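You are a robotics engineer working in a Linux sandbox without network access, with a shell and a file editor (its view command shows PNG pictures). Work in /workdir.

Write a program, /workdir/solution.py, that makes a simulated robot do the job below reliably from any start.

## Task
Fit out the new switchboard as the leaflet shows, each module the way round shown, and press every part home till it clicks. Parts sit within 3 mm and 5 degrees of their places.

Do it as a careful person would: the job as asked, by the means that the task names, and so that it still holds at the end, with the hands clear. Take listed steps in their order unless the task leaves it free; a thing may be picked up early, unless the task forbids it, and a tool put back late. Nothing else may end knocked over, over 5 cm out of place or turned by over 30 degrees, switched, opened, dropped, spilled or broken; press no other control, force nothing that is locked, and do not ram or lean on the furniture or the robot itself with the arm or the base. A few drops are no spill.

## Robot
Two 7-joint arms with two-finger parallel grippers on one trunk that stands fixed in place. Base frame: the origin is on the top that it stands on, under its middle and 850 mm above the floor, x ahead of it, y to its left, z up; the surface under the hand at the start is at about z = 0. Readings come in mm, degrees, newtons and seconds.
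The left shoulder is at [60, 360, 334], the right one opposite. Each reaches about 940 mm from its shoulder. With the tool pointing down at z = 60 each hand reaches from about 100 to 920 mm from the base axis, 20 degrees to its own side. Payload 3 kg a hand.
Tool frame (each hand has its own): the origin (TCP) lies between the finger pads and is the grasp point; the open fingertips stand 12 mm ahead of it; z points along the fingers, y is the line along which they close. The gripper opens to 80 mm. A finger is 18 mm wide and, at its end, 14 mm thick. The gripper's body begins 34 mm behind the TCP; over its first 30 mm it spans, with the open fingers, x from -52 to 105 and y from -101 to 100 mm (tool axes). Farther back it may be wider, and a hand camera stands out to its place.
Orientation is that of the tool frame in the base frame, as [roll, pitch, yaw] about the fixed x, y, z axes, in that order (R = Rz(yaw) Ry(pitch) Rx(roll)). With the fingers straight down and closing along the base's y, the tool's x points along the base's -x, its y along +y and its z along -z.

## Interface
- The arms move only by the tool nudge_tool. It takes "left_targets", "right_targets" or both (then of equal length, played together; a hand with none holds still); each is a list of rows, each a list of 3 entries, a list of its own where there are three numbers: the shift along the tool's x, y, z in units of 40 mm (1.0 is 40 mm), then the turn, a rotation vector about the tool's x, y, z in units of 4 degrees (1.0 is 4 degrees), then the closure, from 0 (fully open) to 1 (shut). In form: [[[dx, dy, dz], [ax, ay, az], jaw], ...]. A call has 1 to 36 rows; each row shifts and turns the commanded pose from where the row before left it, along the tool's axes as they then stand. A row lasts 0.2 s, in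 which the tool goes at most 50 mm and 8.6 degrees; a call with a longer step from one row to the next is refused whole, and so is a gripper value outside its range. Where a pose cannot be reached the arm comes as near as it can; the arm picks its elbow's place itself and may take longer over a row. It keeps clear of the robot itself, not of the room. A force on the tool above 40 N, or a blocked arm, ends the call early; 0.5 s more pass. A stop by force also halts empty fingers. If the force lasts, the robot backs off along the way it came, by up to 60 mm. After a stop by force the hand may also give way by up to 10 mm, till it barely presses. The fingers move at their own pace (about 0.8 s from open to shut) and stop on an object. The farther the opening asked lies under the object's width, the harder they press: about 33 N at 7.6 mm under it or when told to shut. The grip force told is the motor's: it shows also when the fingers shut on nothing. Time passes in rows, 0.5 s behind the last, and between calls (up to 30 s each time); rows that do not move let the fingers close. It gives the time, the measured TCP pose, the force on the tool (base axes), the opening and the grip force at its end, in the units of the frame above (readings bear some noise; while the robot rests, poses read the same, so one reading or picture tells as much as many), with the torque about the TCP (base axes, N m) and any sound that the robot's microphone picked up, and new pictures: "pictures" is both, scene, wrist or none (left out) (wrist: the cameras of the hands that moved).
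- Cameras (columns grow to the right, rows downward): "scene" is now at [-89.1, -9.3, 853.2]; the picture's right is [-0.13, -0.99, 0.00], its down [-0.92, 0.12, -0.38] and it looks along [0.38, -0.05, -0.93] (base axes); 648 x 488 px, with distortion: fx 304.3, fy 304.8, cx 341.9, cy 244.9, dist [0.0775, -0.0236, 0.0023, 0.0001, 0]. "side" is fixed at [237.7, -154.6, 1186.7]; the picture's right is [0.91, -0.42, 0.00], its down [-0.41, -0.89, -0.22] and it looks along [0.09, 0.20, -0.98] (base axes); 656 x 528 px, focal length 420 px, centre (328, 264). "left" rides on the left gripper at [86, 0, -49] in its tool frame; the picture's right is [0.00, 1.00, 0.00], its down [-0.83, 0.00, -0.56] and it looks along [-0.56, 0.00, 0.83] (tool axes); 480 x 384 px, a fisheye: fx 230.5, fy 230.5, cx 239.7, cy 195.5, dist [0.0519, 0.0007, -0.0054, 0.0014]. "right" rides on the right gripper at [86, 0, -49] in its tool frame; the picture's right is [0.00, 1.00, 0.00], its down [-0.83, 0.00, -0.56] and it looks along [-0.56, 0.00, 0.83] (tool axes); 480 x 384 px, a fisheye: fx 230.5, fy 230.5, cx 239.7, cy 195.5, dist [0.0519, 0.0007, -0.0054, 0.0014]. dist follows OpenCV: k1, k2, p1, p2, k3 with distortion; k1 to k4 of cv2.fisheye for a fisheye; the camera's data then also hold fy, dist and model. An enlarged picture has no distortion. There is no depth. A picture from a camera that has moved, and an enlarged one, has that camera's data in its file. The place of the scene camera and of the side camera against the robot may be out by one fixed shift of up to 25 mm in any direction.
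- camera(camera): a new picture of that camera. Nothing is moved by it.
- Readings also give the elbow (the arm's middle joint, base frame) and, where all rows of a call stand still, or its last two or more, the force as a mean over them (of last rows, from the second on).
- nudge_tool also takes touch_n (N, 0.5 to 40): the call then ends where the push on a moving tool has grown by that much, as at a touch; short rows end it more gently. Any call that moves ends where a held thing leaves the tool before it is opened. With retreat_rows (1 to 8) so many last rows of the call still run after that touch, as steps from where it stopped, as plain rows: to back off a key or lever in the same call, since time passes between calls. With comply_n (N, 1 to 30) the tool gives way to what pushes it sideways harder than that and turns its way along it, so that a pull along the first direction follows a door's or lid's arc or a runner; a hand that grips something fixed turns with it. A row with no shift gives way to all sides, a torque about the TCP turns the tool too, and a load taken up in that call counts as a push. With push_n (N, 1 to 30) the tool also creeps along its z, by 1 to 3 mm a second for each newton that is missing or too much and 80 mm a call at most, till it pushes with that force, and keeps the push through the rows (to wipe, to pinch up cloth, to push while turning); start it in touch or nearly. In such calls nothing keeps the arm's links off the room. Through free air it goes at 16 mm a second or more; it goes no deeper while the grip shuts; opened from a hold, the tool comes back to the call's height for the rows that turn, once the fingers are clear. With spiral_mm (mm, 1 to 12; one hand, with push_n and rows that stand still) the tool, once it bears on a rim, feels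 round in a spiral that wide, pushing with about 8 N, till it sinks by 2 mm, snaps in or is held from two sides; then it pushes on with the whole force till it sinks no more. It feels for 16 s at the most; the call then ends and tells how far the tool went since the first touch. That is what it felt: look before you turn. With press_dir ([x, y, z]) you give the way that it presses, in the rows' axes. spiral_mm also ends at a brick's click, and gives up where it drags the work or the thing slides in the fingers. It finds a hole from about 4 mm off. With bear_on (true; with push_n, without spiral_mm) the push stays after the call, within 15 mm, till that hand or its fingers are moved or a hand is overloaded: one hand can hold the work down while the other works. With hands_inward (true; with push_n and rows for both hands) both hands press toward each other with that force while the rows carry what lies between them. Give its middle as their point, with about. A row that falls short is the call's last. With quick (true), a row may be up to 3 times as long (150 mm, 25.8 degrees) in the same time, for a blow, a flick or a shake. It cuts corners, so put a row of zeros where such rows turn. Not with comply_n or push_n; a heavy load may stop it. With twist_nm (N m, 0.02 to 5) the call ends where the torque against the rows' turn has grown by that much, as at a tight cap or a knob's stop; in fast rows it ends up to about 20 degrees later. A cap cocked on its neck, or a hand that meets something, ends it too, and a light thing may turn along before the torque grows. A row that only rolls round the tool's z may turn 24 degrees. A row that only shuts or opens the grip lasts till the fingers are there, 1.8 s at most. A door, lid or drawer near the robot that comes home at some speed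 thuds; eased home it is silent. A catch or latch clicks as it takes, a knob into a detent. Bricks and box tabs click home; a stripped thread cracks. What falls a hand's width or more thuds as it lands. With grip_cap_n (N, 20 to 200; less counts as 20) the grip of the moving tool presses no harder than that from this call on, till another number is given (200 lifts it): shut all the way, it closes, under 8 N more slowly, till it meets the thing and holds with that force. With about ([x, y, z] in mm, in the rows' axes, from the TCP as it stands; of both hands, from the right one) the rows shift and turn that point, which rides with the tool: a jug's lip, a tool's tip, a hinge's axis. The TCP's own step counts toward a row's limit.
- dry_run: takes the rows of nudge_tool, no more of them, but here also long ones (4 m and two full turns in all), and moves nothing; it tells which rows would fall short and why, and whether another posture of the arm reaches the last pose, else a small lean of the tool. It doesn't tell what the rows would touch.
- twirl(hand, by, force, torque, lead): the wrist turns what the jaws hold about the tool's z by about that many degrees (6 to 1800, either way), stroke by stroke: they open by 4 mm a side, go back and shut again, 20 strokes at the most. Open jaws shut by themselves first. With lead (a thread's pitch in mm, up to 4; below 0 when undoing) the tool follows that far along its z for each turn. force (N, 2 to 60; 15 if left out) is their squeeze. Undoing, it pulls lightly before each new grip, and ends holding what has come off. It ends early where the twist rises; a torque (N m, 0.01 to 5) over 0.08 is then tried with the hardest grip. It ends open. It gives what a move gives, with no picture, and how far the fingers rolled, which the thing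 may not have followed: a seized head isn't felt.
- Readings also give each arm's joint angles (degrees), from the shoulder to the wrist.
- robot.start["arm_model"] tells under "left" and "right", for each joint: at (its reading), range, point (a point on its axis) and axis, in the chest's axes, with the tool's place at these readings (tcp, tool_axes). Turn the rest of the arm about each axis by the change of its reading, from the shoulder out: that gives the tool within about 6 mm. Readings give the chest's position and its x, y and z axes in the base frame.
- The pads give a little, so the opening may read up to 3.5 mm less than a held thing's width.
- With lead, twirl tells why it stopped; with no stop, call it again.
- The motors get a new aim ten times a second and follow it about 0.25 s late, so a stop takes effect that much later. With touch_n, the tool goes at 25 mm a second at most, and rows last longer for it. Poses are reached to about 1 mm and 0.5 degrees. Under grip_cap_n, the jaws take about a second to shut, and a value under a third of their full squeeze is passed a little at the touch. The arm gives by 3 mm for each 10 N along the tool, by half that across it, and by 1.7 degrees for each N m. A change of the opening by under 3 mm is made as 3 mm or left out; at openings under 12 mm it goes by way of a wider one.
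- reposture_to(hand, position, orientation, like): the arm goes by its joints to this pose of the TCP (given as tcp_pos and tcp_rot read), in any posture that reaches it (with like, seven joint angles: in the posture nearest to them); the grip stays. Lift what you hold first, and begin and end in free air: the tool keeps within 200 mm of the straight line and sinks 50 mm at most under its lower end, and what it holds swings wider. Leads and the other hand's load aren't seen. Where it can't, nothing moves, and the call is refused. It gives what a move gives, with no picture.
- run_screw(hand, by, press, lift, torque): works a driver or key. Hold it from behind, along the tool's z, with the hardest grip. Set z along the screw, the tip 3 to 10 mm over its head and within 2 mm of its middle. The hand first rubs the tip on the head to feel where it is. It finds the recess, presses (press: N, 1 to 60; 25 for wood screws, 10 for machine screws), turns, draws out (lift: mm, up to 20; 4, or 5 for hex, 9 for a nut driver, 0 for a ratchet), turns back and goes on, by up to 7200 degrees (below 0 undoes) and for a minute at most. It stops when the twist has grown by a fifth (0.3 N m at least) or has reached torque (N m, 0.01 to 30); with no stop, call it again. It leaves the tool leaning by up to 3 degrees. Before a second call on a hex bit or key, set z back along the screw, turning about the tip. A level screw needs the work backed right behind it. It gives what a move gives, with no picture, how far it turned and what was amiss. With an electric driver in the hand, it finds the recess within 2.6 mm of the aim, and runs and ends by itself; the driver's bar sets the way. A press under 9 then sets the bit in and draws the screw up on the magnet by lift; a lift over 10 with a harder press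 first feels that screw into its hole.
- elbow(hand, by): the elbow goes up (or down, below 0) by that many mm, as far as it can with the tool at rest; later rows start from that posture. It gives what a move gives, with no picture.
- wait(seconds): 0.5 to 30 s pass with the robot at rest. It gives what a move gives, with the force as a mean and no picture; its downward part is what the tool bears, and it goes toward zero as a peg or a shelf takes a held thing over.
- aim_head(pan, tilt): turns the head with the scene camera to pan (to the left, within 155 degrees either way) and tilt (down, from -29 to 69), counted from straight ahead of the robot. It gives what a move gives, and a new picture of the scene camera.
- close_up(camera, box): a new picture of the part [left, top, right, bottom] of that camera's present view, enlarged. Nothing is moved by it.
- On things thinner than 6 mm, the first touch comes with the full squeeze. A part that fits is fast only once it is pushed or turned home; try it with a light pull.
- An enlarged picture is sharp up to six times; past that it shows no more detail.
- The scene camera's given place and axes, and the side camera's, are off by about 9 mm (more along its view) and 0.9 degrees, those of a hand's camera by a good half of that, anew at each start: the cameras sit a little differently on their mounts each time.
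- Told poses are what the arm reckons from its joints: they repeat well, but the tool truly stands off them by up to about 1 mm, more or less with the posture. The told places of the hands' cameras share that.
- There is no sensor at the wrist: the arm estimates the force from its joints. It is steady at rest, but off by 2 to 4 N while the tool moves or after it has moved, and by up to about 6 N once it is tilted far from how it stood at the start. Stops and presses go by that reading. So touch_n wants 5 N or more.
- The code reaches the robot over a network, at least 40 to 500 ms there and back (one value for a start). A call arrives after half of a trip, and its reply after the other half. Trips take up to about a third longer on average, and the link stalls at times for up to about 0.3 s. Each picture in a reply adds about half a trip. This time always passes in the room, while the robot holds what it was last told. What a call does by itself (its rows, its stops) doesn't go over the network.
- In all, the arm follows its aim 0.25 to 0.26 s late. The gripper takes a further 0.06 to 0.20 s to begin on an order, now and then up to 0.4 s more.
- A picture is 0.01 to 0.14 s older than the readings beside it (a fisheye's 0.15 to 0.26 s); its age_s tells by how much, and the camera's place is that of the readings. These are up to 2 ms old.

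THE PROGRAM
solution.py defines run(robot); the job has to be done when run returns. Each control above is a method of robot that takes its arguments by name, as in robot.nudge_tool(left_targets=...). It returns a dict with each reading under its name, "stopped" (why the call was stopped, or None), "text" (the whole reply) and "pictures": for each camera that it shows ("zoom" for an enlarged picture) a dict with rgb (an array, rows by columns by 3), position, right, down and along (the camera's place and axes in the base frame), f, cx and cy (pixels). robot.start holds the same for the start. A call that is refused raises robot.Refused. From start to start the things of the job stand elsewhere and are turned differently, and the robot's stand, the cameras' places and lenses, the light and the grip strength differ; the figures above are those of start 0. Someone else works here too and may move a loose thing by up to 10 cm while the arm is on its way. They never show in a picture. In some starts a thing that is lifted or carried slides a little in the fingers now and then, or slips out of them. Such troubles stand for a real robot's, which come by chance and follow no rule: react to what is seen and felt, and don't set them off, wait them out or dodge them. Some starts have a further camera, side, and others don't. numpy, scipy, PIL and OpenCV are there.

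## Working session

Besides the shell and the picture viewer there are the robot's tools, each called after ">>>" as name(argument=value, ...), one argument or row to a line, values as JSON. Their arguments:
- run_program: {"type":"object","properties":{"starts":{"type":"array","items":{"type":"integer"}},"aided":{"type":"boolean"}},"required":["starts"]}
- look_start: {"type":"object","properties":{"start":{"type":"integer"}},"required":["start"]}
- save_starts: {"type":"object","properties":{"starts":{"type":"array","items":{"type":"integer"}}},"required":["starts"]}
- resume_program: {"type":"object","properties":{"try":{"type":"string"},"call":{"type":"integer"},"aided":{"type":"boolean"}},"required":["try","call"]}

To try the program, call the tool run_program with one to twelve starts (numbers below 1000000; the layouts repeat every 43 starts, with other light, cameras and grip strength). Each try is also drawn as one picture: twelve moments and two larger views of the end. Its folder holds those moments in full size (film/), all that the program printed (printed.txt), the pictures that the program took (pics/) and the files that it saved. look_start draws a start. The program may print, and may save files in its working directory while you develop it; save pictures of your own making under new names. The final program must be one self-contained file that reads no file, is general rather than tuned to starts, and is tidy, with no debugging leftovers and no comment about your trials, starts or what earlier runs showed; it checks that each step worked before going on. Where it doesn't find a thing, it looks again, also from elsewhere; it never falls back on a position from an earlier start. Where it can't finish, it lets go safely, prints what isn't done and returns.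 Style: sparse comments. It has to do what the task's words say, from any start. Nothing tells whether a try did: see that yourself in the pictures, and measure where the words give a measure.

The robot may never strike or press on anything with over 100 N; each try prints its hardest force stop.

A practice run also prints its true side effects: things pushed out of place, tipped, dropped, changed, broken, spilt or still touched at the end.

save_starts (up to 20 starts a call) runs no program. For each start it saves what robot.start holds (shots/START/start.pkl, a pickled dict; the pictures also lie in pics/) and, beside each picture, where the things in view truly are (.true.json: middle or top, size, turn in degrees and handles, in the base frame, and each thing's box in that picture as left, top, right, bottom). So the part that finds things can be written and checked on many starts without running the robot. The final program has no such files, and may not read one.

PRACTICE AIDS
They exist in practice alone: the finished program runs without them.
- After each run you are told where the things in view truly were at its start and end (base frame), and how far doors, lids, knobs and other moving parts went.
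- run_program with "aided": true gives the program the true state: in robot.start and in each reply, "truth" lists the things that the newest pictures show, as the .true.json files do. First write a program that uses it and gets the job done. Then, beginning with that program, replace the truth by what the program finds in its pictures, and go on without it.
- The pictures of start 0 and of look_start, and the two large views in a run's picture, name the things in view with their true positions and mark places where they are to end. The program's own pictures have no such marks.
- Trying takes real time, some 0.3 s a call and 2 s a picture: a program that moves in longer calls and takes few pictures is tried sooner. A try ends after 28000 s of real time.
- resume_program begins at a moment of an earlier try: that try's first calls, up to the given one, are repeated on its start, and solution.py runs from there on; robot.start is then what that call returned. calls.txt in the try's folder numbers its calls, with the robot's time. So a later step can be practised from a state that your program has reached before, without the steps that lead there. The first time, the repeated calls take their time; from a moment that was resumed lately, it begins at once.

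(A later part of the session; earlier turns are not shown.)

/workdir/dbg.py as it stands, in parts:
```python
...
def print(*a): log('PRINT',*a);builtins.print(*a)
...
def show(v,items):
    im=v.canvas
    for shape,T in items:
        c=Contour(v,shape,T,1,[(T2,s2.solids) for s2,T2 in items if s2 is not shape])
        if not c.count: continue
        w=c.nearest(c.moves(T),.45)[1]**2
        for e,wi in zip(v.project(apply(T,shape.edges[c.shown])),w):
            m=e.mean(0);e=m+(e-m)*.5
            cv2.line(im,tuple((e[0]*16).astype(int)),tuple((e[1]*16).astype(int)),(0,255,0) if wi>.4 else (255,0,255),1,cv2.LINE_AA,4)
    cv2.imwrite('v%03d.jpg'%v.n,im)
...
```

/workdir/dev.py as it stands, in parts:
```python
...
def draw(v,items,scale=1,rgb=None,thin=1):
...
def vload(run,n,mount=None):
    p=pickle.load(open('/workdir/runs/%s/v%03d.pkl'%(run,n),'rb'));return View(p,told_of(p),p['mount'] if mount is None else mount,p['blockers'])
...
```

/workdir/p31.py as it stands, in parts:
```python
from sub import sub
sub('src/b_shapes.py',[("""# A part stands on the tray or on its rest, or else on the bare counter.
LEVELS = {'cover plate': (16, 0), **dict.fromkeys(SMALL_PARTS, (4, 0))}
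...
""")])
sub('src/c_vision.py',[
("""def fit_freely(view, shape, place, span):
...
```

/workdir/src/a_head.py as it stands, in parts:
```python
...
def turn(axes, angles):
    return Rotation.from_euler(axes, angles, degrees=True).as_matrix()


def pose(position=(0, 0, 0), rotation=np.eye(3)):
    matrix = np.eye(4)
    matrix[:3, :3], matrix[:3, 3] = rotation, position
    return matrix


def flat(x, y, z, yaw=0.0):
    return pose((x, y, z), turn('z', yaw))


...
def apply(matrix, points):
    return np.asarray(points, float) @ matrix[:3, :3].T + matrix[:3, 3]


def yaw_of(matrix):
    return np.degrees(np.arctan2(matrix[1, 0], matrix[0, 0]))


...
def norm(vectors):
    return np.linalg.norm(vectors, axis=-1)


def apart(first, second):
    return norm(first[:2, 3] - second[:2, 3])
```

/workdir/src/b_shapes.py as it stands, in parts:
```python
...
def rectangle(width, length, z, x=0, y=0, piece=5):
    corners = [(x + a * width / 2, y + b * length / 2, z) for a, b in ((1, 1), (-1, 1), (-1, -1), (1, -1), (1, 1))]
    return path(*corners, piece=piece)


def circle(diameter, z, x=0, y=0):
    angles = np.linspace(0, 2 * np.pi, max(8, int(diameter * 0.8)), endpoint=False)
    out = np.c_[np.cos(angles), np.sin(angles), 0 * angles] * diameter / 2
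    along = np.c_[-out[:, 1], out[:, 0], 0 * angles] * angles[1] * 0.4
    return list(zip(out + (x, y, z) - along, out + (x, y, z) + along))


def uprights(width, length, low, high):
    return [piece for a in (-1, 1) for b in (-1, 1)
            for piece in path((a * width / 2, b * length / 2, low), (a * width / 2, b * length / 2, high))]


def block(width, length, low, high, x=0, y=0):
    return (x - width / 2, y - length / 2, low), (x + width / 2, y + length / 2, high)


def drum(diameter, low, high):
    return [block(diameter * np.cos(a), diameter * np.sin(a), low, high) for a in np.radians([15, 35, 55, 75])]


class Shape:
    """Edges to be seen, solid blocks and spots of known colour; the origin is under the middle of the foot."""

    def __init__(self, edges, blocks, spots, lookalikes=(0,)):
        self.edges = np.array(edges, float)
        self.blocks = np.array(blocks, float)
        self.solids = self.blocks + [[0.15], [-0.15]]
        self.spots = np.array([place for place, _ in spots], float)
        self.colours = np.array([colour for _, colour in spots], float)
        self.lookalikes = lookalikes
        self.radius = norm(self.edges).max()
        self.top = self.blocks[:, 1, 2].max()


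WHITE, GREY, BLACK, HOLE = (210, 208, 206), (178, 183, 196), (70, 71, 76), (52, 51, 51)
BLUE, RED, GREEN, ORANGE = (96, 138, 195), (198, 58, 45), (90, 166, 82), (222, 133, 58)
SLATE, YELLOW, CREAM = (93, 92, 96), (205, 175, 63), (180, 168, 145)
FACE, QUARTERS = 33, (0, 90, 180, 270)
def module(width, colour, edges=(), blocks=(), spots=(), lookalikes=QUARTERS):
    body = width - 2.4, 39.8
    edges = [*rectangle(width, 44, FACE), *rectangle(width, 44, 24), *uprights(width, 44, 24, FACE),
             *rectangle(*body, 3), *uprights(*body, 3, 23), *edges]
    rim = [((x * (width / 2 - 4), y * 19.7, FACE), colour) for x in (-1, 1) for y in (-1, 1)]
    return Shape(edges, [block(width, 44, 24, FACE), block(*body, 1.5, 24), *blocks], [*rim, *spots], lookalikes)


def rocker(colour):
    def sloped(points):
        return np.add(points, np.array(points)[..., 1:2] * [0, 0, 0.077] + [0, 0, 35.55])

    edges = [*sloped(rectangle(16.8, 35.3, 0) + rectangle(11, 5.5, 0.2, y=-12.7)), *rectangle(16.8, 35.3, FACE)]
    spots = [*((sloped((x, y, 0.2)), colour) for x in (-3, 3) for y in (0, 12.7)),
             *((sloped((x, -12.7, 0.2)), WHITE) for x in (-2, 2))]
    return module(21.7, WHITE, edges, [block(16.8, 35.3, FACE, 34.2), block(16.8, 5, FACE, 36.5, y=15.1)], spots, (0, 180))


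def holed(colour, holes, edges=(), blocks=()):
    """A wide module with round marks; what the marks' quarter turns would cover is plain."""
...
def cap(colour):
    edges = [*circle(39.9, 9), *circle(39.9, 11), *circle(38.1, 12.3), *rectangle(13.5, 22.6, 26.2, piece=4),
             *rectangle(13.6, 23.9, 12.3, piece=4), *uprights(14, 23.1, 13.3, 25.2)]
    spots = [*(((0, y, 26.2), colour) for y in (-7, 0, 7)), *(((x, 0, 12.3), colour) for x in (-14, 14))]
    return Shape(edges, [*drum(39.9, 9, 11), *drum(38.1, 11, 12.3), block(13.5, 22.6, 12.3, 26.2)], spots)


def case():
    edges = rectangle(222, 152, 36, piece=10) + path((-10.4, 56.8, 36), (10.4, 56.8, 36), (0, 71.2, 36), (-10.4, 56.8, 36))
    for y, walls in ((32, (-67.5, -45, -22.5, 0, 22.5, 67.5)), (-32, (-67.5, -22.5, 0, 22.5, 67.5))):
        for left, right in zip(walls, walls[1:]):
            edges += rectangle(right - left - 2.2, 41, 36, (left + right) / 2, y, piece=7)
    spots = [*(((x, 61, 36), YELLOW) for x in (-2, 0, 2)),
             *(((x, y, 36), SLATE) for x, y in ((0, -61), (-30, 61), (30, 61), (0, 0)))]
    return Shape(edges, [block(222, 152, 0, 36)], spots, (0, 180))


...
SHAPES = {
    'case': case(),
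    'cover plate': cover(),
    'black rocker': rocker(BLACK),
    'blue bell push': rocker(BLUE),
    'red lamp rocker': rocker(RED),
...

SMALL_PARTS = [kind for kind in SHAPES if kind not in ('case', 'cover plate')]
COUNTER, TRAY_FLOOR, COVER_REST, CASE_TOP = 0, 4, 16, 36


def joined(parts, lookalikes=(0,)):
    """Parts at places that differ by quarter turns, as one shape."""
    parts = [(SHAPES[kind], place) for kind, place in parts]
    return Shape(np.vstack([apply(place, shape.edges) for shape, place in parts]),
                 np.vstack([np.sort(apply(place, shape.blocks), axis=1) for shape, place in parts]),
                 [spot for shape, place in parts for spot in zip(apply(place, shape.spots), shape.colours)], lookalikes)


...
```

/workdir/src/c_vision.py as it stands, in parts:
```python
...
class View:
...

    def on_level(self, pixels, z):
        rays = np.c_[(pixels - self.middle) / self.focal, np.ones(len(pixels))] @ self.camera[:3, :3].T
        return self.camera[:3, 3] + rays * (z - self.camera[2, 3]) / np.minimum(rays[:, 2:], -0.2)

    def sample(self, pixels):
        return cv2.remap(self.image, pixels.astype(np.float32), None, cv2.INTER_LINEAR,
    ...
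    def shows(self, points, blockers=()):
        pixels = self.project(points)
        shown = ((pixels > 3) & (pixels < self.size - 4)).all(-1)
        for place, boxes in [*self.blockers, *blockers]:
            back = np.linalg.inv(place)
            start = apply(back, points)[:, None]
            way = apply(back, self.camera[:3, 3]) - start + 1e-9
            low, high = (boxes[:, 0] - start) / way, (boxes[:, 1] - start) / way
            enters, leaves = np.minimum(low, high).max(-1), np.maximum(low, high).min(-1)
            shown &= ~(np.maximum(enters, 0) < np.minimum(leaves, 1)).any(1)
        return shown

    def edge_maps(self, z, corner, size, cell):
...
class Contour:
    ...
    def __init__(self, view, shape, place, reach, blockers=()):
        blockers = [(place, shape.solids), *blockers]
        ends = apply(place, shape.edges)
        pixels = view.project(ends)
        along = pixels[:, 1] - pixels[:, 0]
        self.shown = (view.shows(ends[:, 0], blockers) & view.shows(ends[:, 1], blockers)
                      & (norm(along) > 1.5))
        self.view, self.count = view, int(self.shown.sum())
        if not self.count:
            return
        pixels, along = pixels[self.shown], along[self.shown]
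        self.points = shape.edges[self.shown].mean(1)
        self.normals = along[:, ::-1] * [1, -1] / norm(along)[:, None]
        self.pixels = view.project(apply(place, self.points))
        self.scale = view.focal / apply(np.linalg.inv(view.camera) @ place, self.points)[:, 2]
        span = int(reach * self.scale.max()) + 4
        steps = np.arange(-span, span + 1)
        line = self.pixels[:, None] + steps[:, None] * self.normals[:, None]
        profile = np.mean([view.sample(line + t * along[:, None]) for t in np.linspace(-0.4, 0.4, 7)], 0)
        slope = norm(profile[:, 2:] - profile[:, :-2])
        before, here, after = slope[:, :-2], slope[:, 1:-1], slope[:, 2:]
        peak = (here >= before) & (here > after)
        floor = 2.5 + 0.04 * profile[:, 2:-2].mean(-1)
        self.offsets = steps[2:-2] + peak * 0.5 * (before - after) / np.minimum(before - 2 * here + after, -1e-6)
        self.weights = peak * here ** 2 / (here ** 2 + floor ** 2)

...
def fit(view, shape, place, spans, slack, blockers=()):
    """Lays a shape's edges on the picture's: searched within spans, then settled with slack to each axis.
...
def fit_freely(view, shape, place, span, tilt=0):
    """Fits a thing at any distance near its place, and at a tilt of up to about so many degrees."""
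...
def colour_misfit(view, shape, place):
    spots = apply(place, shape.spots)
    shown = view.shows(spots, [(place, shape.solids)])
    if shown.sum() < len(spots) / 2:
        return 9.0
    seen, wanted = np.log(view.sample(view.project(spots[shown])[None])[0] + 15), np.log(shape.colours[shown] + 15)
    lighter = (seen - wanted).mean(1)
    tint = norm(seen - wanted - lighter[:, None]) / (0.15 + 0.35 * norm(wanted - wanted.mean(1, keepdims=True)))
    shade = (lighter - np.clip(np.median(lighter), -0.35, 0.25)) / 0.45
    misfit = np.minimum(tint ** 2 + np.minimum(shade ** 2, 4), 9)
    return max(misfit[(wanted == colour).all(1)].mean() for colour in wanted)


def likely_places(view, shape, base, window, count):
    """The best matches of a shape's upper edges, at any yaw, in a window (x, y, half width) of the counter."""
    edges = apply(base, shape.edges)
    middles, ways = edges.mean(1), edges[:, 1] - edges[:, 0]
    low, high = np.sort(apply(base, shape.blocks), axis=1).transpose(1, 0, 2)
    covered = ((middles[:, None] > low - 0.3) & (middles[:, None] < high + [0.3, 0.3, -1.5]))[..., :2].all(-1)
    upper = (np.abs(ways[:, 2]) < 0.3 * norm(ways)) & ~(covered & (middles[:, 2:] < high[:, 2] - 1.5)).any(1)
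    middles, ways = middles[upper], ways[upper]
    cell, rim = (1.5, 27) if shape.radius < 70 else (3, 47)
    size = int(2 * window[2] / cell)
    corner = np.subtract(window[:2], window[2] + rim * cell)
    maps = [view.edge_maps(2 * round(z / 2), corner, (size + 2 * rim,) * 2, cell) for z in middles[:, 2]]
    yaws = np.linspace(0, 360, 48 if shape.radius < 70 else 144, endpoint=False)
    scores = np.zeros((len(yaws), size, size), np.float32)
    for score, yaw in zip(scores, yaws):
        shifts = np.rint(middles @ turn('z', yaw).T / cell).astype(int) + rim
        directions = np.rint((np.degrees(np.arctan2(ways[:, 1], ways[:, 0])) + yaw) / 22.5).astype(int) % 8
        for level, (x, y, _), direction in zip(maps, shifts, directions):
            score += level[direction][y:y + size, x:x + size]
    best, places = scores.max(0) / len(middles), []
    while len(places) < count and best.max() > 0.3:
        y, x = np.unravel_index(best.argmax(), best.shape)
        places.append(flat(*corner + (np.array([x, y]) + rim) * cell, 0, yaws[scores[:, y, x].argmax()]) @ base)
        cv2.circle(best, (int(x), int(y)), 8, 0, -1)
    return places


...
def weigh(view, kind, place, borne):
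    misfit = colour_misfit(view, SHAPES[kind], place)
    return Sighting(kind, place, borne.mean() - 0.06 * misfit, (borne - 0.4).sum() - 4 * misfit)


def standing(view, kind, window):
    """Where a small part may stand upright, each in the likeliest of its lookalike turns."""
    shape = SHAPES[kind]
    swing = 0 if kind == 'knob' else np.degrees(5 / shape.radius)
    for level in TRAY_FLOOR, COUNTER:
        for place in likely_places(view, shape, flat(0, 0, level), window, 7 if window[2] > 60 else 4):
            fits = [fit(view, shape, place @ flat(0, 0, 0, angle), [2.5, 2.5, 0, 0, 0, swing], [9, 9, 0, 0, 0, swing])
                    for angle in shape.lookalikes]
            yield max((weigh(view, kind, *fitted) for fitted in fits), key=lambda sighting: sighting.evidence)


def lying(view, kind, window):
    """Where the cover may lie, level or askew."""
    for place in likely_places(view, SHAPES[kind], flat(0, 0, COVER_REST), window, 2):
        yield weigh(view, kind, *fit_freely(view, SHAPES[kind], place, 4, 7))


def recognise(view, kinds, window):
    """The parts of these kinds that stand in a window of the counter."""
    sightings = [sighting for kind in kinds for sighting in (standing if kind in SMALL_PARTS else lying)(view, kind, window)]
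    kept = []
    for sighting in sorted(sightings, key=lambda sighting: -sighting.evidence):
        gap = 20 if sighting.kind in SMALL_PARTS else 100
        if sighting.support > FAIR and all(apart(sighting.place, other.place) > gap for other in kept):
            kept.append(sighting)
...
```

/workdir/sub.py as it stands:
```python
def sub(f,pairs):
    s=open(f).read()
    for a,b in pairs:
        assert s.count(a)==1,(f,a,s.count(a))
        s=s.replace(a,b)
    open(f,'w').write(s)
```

View /workdir/v/a.png

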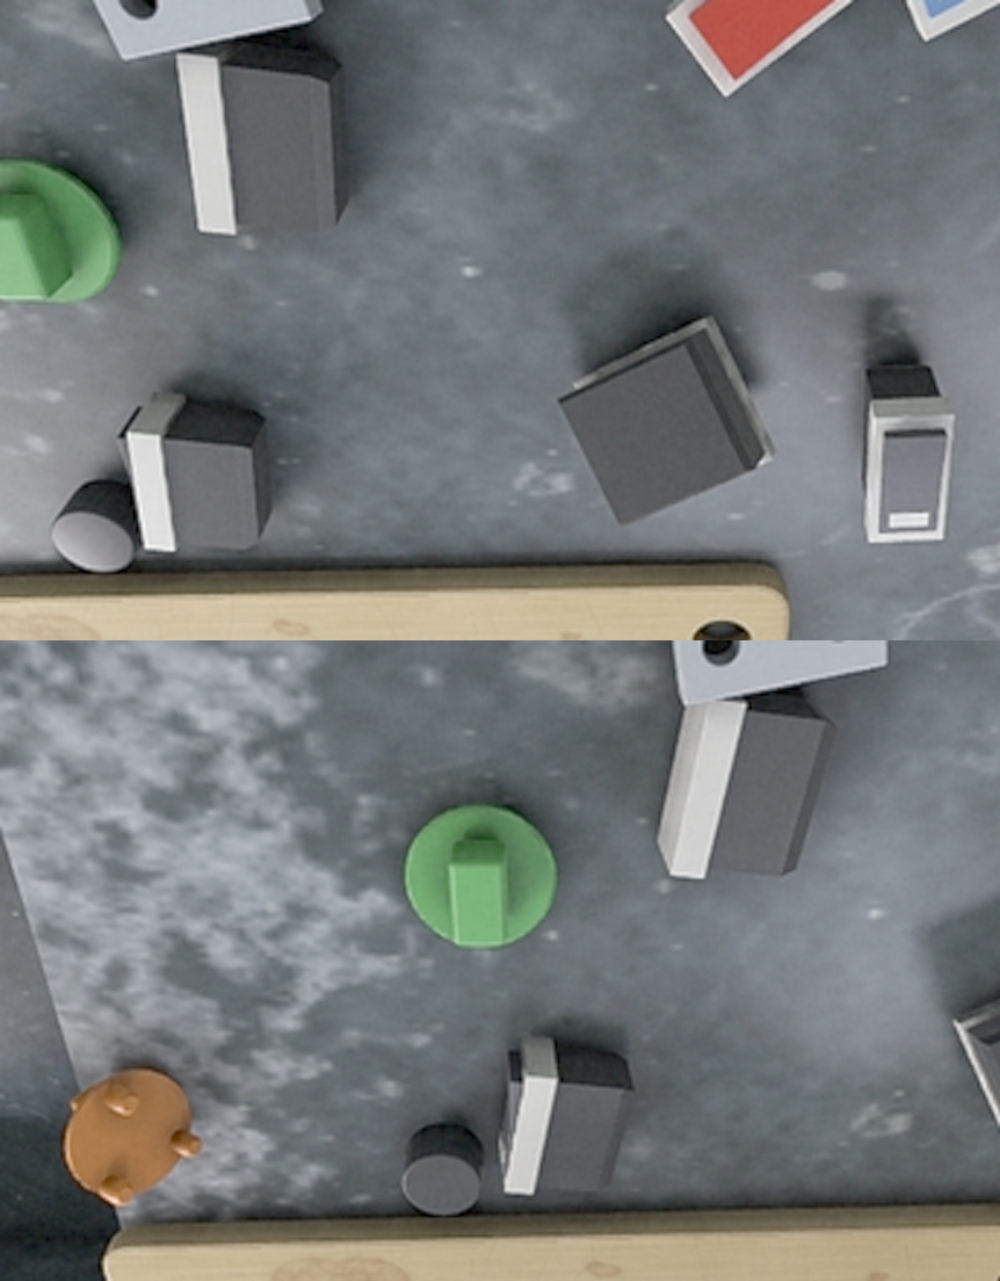

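```bash
cd /workdir && cat > ed6.py <<'E'
from sub import sub
sub('src/b_shapes.py',[
('''class Shape:
    """Edges to be seen, solid blocks and spots of known colour; the origin is under the middle of the foot."""

    def __init__(self, edges, blocks, spots, lookalikes=(0,)):
        self.edges = np.array(edges, float)
        self.blocks = np.array(blocks, float)
        self.solids = self.blocks + [[0.15], [-0.15]]
        self.spots = np.array([place for place, _ in spots], float)
        self.colours = np.array([colour for _, colour in spots], float)
        self.lookalikes = lookalikes
        self.radius = norm(self.edges).max()
        self.top = self.blocks[:, 1, 2].max()
''','''def unblocked(points, eye, blockers):
    """Which of the points the eye sees past these placed blocks."""
    free = np.ones(len(points), bool)
    for place, blocks in blockers:
        back = np.linalg.inv(place)
        start = apply(back, points)[:, None]
        way = apply(back, eye) - start + 1e-9
        low, high = (blocks[:, 0] - start) / way, (blocks[:, 1] - start) / way
        enters, leaves = np.minimum(low, high).max(-1), np.maximum(low, high).min(-1)
        free &= ~(np.maximum(enters, 0) < np.minimum(leaves, 1)).any(1)
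    return free


class Shape:
    """Edges to be seen, solid blocks and spots of known colour; the origin is on the ground under the middle."""

    def __init__(self, edges, blocks, spots, lookalikes=(0,), attitude=np.eye(4)):
        self.makings, self.lookalikes, self.attitude = (edges, blocks, spots), lookalikes, attitude
        self.edges, self.blocks = apply(attitude, edges), np.array(blocks, float)
        places, colours = apply(attitude, [place for place, _ in spots]), np.array([colour for _, colour in spots], float)
        self.spots, self.colours = places[self.is_bare(places)], colours[self.is_bare(places)]
        self.radius, self.top = norm(self.edges).max(), self.edges[..., 2].max()

    def is_bare(self, points):
        return unblocked(points + (0, 0, 1.9), (0, 0, 1e6), [(self.attitude, self.blocks + [[-0.3], [0.3]])])

    def solid(self, place):
        return place @ self.attitude, self.blocks + [[0.15], [-0.15]]

    def tipped(self, yaw, tilt):
        """The shape turned by yaw, then tipped over toward x."""
        rotation = turn('YZ', [tilt, yaw])
        x, _, z = (self.edges.reshape(-1, 3) @ rotation.T).T
        return Shape(*self.makings, attitude=pose((-(x.min() + x.max()) / 2, 0, -z.min()), rotation))
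'''),
("SLATE, YELLOW, CREAM = (93, 92, 96), (205, 175, 63), (180, 168, 145)","SLATE, YELLOW, CREAM, BODY = (93, 92, 96), (205, 175, 63), (180, 168, 145), (58, 60, 63)"),
('''    return Shape(edges, [block(width, 44, 24, FACE), block(*body, 1.5, 24), *blocks], [*rim, *spots], lookalikes)
''','''    return Shape(edges, [block(width, 44, 24, FACE), block(*body, 1.5, 24), *blocks], [*rim, *spots], lookalikes)


def bare_module(width, colour, edges=(), blocks=()):
    """A module as it shows from its sides and from below."""
    body, foot = (width - 2.4, 39.8), (width - 7.4, 34.8)
    edges = [*rectangle(width, 44, FACE), *rectangle(width, 44, 24), *uprights(width, 44, 24, FACE),
             *rectangle(*body, 4), *uprights(*body, 4, 23), *rectangle(*foot, 0), *edges]
    sides = [(-1, -0.6), (-1, 0), (-1, 0.6), (-0.5, 1), (0, 1), (0.5, 1), (-0.5, -1), (0.5, -1), (1, -0.6), (1, 0.6)]
    spots = [*(((x * width / 2, y * 22, 28.5), colour) for x, y in sides),
             *(((x * body[0] / 2, y * body[1] / 2, z), BODY) for x, y in sides for z in (9, 18)),
             *(((x * foot[0] / 3, y * foot[1] / 3, 0), BODY) for x, y in sides)]
    return Shape(edges, [block(width, 44, 24, FACE), block(*body, 4, 24), block(*foot, 0, 4), *blocks], spots)
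'''),
('''def case():''','''def bare_cap(colour, pins):
    """A cap with its pins, as it shows from any side."""
    edges, blocks, spots = cap(colour).makings
    edges = [*edges, *(piece for x, y in pins for piece in circle(5, 0, x, y))]
    blocks = [*blocks, *(block(5, 5, 0.3, 9, x, y) for x, y in pins)]
    return Shape(edges, blocks, [*spots, *(((x, y, 9), colour) for x in (-5, 5) for y in (-3, 3))])


def case():'''),
('''SMALL_PARTS = [kind for kind in SHAPES if kind not in ('case', 'cover plate')]
''','''COVER = 'cover plate'
SMALL_PARTS = [kind for kind in SHAPES if kind not in ('case', COVER)]
'''),
('''def joined(parts, lookalikes=(0,)):''','''# How each part can lie once it has fallen: its yaw and tilt, and the height and width at which it is then gripped.
NARROW_RESTS = bare_module(21.7, WHITE), [(0, 87, 35, 44), (90, 85, 35, 21.7), (90, 180, 6, 19.3)]
WIDE_RESTS = [(0, 86, 35, 44), (0, 180, 6, 39.8)]
CAP_RESTS = [(0, 131, 10.5, 39.9), (90, 119, 10.5, 39.9), (0, 180, 10.5, 39.9)]
RESTS = {
    **dict.fromkeys(['black rocker', 'blue bell push', 'red lamp rocker', 'blank module'], NARROW_RESTS),
    'fan regulator': (bare_module(44.2, WHITE, circle(5, 42.4), drum(6, FACE, 42.3)), [WIDE_RESTS[0], (0, 154, 6, 39.8)]),
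    'white outlet': (bare_module(44.2, WHITE), WIDE_RESTS),
    'grey outlet': (bare_module(44.2, GREY), WIDE_RESTS),
    'green cap': (bare_cap(GREEN, [(0, 11.3), (-9.5, -10.7), (9.5, -10.7)]), CAP_RESTS),
    'orange cap': (bare_cap(ORANGE, [(0, 14.4), (-12.7, -11.1), (12.7, -11.1)]), CAP_RESTS),
}
FALLEN = {f'fallen {kind} ({number})': (kind, *rest) for kind, (_, rests) in RESTS.items() for number, rest in enumerate(rests)}
SHAPES.update({name: RESTS[kind][0].tipped(yaw, tilt) for name, (kind, yaw, tilt, _, _) in FALLEN.items()})


def joined(parts, lookalikes=(0,)):'''),
])
sub('src/c_vision.py',[
('''        shown = ((pixels > 3) & (pixels < self.size - 4)).all(-1)
        for place, boxes in [*self.blockers, *blockers]:
            back = np.linalg.inv(place)
            start = apply(back, points)[:, None]
            way = apply(back, self.camera[:3, 3]) - start + 1e-9
            low, high = (boxes[:, 0] - start) / way, (boxes[:, 1] - start) / way
            enters, leaves = np.minimum(low, high).max(-1), np.maximum(low, high).min(-1)
            shown &= ~(np.maximum(enters, 0) < np.minimum(leaves, 1)).any(1)
        return shown
''','''        inside = ((pixels > 3) & (pixels < self.size - 4)).all(-1)
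        return inside & unblocked(points, self.camera[:3, 3], [*self.blockers, *blockers])
'''),
('''    def on_level(self, pixels, z):
        rays = np.c_[(pixels - self.middle) / self.focal, np.ones(len(pixels))] @ self.camera[:3, :3].T
        return self.camera[:3, 3] + rays * (z - self.camera[2, 3]) / np.minimum(rays[:, 2:], -0.2)

''',''),
("blockers = [(place, shape.solids), *blockers]","blockers = [shape.solid(place), *blockers]"),
("view.shows(spots, [(place, shape.solids)])","view.shows(spots, [shape.solid(place)])"),
('''def likely_places(view, shape, base, window, count):''','''def likely_places(view, shape, level, window, count):'''),
('''    edges = apply(base, shape.edges)
    middles, ways = edges.mean(1), edges[:, 1] - edges[:, 0]
    low, high = np.sort(apply(base, shape.blocks), axis=1).transpose(1, 0, 2)
    covered = ((middles[:, None] > low - 0.3) & (middles[:, None] < high + [0.3, 0.3, -1.5]))[..., :2].all(-1)
    upper = (np.abs(ways[:, 2]) < 0.3 * norm(ways)) & ~(covered & (middles[:, 2:] < high[:, 2] - 1.5)).any(1)
''','''    middles, ways = shape.edges.mean(1), shape.edges[:, 1] - shape.edges[:, 0]
    upper = (np.abs(ways[:, 2]) < 0.75 * norm(ways)) & shape.is_bare(middles)
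'''),
("cell) for z in middles[:, 2]]","cell) for z in level + middles[:, 2]]"),
("        for level, (x, y, _), direction in zip(maps, shifts, directions):\n            score += level[direction]","        for clearness, (x, y, _), direction in zip(maps, shifts, directions):\n            score += clearness[direction]"),
("* cell, 0, yaws[scores[:, y, x].argmax()]) @ base)","* cell, level, yaws[scores[:, y, x].argmax()]))"),
('''def standing(view, kind, window):
    """Where a small part may stand upright, each in the likeliest of its lookalike turns."""
    shape = SHAPES[kind]
    swing = 0 if kind == 'knob' else np.degrees(5 / shape.radius)
    for level in TRAY_FLOOR, COUNTER:
        for place in likely_places(view, shape, flat(0, 0, level), window, 7 if window[2] > 60 else 4):
            fits = [fit(view, shape, place @ flat(0, 0, 0, angle), [2.5, 2.5, 0, 0, 0, swing], [9, 9, 0, 0, 0, swing])
                    for angle in shape.lookalikes]
            yield max((weigh(view, kind, *fitted) for fitted in fits), key=lambda sighting: sighting.evidence)


def lying(view, kind, window):
    """Where the cover may lie, level or askew."""
    for place in likely_places(view, SHAPES[kind], flat(0, 0, COVER_REST), window, 2):
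        yield weigh(view, kind, *fit_freely(view, SHAPES[kind], place, 4, 7))


def recognise(view, kinds, window):
    """The parts of these kinds that stand in a window of the counter."""
    sightings = [sighting for kind in kinds for sighting in (standing if kind in SMALL_PARTS else lying)(view, kind, window)]
    kept = []
    for sighting in sorted(sightings, key=lambda sighting: -sighting.evidence):
        gap = 20 if sighting.kind in SMALL_PARTS else 100
''','''def is_over(case, place):
    return (np.abs(apply(np.linalg.inv(case), place[:3, 3])[:2]) < (111, 76)).all()


def small_sightings(view, kind, window, case):
    """Where a small part may be, each in the likeliest of its lookalike turns."""
    shape = SHAPES[kind]
    swing = 0 if kind == 'knob' else np.degrees(5 / shape.radius)
    slack = [9, 9, 1, 2, 2, swing] if kind in FALLEN else [9, 9, 0, 0, 0, swing]
    for level in TRAY_FLOOR, COUNTER, CASE_TOP:
        if level == CASE_TOP and apart(case, flat(*window)) > 135 + window[2]:
            continue
        for place in likely_places(view, shape, level, window, 7 if window[2] > 60 else 4):
            if is_over(case, place) == (level == CASE_TOP):
                fits = [fit(view, shape, place @ flat(0, 0, 0, angle), [2.5, 2.5, 0, 0, 0, swing], slack)
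                        for angle in shape.lookalikes]
                yield max((weigh(view, kind, *fitted) for fitted in fits), key=lambda sighting: sighting.evidence)


def cover_sightings(view, window):
    """Where the cover may lie, level or askew."""
    for place in likely_places(view, SHAPES[COVER], COVER_REST, window, 2):
        yield weigh(view, COVER, *fit_freely(view, SHAPES[COVER], place, 4, 7))


def recognise(view, kinds, window, case):
    """The parts of these kinds that are in a window of the counter."""
    sightings = [sighting for kind in kinds for sighting in
                 (cover_sightings(view, window) if kind == COVER else small_sightings(view, kind, window, case))]
    kept = []
    for sighting in sorted(sightings, key=lambda sighting: -sighting.evidence):
        gap = 100 if sighting.kind == COVER else 20
'''),
])
sub('dbg.py',[("[(T2,s2.solids) for","[s2.solid(T2) for")])
E
python3 ed6.py && cat > t42.py <<'E'
from dev import *
for k,s in SHAPES.items():
    m,w=s.edges.mean(1),s.edges[:,1]-s.edges[:,0]
    print(k,len(s.makings[2]),len(s.spots),'upper',((np.abs(w[:,2])<.75*norm(w))&s.is_bare(m)).sum(),'top %.1f'%s.top,'r %.1f'%norm(s.edges[...,:2]).max())
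far=flat(0,0,0)
for run,n,wins in [('034_start3',30,[(400,600,100)]),('034_start3',31,[(400,760,100)]),('033_start1',24,[(300,250,100)]),('033_start1',27,None),('027_start20',15,None),('027_start20',18,None)]:
    v=vload(run,n)
    if wins is None:
        c=v.camera;p=c[:3,3]+c[:3,2]*(20-c[2,3])/c[2,2];wins=[(p[0],p[1],100)]
    t=time.time()
    kinds=SMALL_PARTS+[f for f in FALLEN if FALLEN[f][0] in('black rocker','fan regulator','white outlet','orange cap')]
    r=recognise(v,kinds,wins[0],far)
    print(run,n,wins,'%.1fs'%(time.time()-t))
    for s in r: print('   ',s.kind,s.place[:3,3],round(yaw_of(s.place)),'%.2f %.0f'%(s.support,s.evidence))
    cv2.imwrite(f'v/f_{run}_{n}.png',draw(v,[(SHAPES[s.kind],s.place) for s in r]))
ims=[cv2.imread(f) for f in sorted(glob.glob('v/f_*.png'))]
cv2.imwrite('v/a.png',np.vstack([np.hstack(ims[:3]),np.hstack(ims[3:6])]))
E
python3 t42.py
```

```text
case 7 7 upper 277 top 36.0 r 134.5
cover plate 12 12 upper 174 top 8.0 r 134.4
black rocker 10 10 upper 80 top 36.9 r 24.5
blue bell push 10 10 upper 80 top 36.9 r 24.5
red lamp rocker 10 10 upper 80 top 36.9 r 24.5
blank module 9 9 upper 28 top 33.0 r 24.5
fan regulator 18 18 upper 84 top 42.4 r 31.2
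white outlet 16 16 upper 76 top 33.0 r 31.2
grey outlet 14 14 upper 60 top 33.0 r 31.2
knob 4 4 upper 38 top 16.0 r 13.0
green cap 5 5 upper 114 top 26.2 r 20.0
orange cap 5 5 upper 114 top 26.2 r 20.0
fallen black rocker (0) 40 9 upper 45 top 22.1 r 27.8
fallen black rocker (1) 40 9 upper 29 top 44.6 r 21.1
fallen black rocker (2) 40 10 upper 72 top 33.0 r 24.5
fallen blue bell push (0) 40 9 upper 45 top 22.1 r 27.8
fallen blue bell push (1) 40 9 upper 29 top 44.6 r 21.1
fallen blue bell push (2) 40 10 upper 72 top 33.0 r 24.5
fallen red lamp rocker (0) 40 9 upper 45 top 22.1 r 27.8
fallen red lamp rocker (1) 40 9 upper 29 top 44.6 r 21.1
fallen red lamp rocker (2) 40 10 upper 72 top 33.0 r 24.5
fallen blank module (0) 40 9 upper 45 top 22.1 r 27.8
fallen blank module (1) 40 9 upper 29 top 44.6 r 21.1
fallen blank module (2) 40 10 upper 72 top 33.0 r 24.5
fallen fan regulator (0) 40 9 upper 48 top 44.9 r 28.0
fallen fan regulator (1) 40 19 upper 100 top 47.4 r 33.8
fallen white outlet (0) 40 9 upper 45 top 44.9 r 28.3
fallen white outlet (1) 40 10 upper 100 top 33.0 r 31.2
fallen grey outlet (0) 40 9 upper 45 top 44.9 r 28.3
fallen grey outlet (1) 40 10 upper 100 top 33.0 r 31.2
fallen green cap (0) 9 4 upper 83 top 31.6 r 20.1
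fallen green cap (1) 9 4 upper 64 top 36.0 r 20.5
fallen green cap (2) 9 4 upper 92 top 26.2 r 20.0
fallen orange cap (0) 9 4 upper 81 top 33.9 r 21.1
fallen orange cap (1) 9 4 upper 64 top 37.6 r 22.6
fallen orange cap (2) 9 4 upper 90 top 26.2 r 20.0
034_start3 30 [(400, 600, 100)] 6.9s
    black rocker [350.54 541.57   0.  ] -87 0.74 40
    blue bell push [495.09 552.16  -0.  ] -62 0.72 33
    red lamp rocker [481.46 584.58   4.  ] 37 0.65 24
    fallen fan regulator (1) [364.54 609.61   3.21] -150 0.61 21
    blank module [494.53 699.74   0.  ] -79 0.58 10
034_start3 31 [(400, 760, 100)] 6.2s
    green cap [414.12 776.94   0.  ] 88 0.60 25
    fallen black rocker (0) [441.72 709.57   3.66] 82 0.67 22
    fallen black rocker (0) [337.81 753.66   4.25] 80 0.63 19
    knob [316.19 792.24   4.  ] 52 0.77 11
    grey outlet [490.99 711.17  -0.  ] -79 0.37 5
    fallen black rocker (1) [359.46 752.3   -0.17] 80 0.36 -4
033_start1 24 [(300, 250, 100)] 6.0s
    fallen white outlet (0) [291.22 224.47   4.94] -21 0.79 40
    black rocker [234.35 334.52   4.  ] -90 0.69 34
    orange cap [374.59 235.05   4.  ] -90 0.52 17
    knob [353.13 336.82   4.  ] 83 0.63 7
    fallen black rocker (2) [208.2  337.44   3.99] 0 0.37 -1
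033_start1 27 [(np.float64(261.60159427287), np.float64(296.40693495048197), 100)] 8.0s
    fallen white outlet (0) [290.92 223.87   4.72] -21 0.76 38
027_start20 15 [(np.float64(263.4986456756317), np.float64(142.96712258861058), 100)] 5.7s
    fallen black rocker (0) [183.29 100.27   4.06] 58 0.53 11
    white outlet [303.8  228.77   4.  ] -87 0.46 10
    fallen fan regulator (0) [202.41 109.89  -0.07] 56 0.38 -2
027_start20 18 [(np.float64(262.63650317241775), np.float64(-5.855567883953669), 100)] 5.9s
    black rocker [177.67 -29.9    4.  ] 43 0.36 -2
    fallen white outlet (1) [159.38 -38.88  -0.3 ] 133 0.36 -3
    fallen white outlet (0) [202.68  87.66  -0.02] 59 0.34 -5
```

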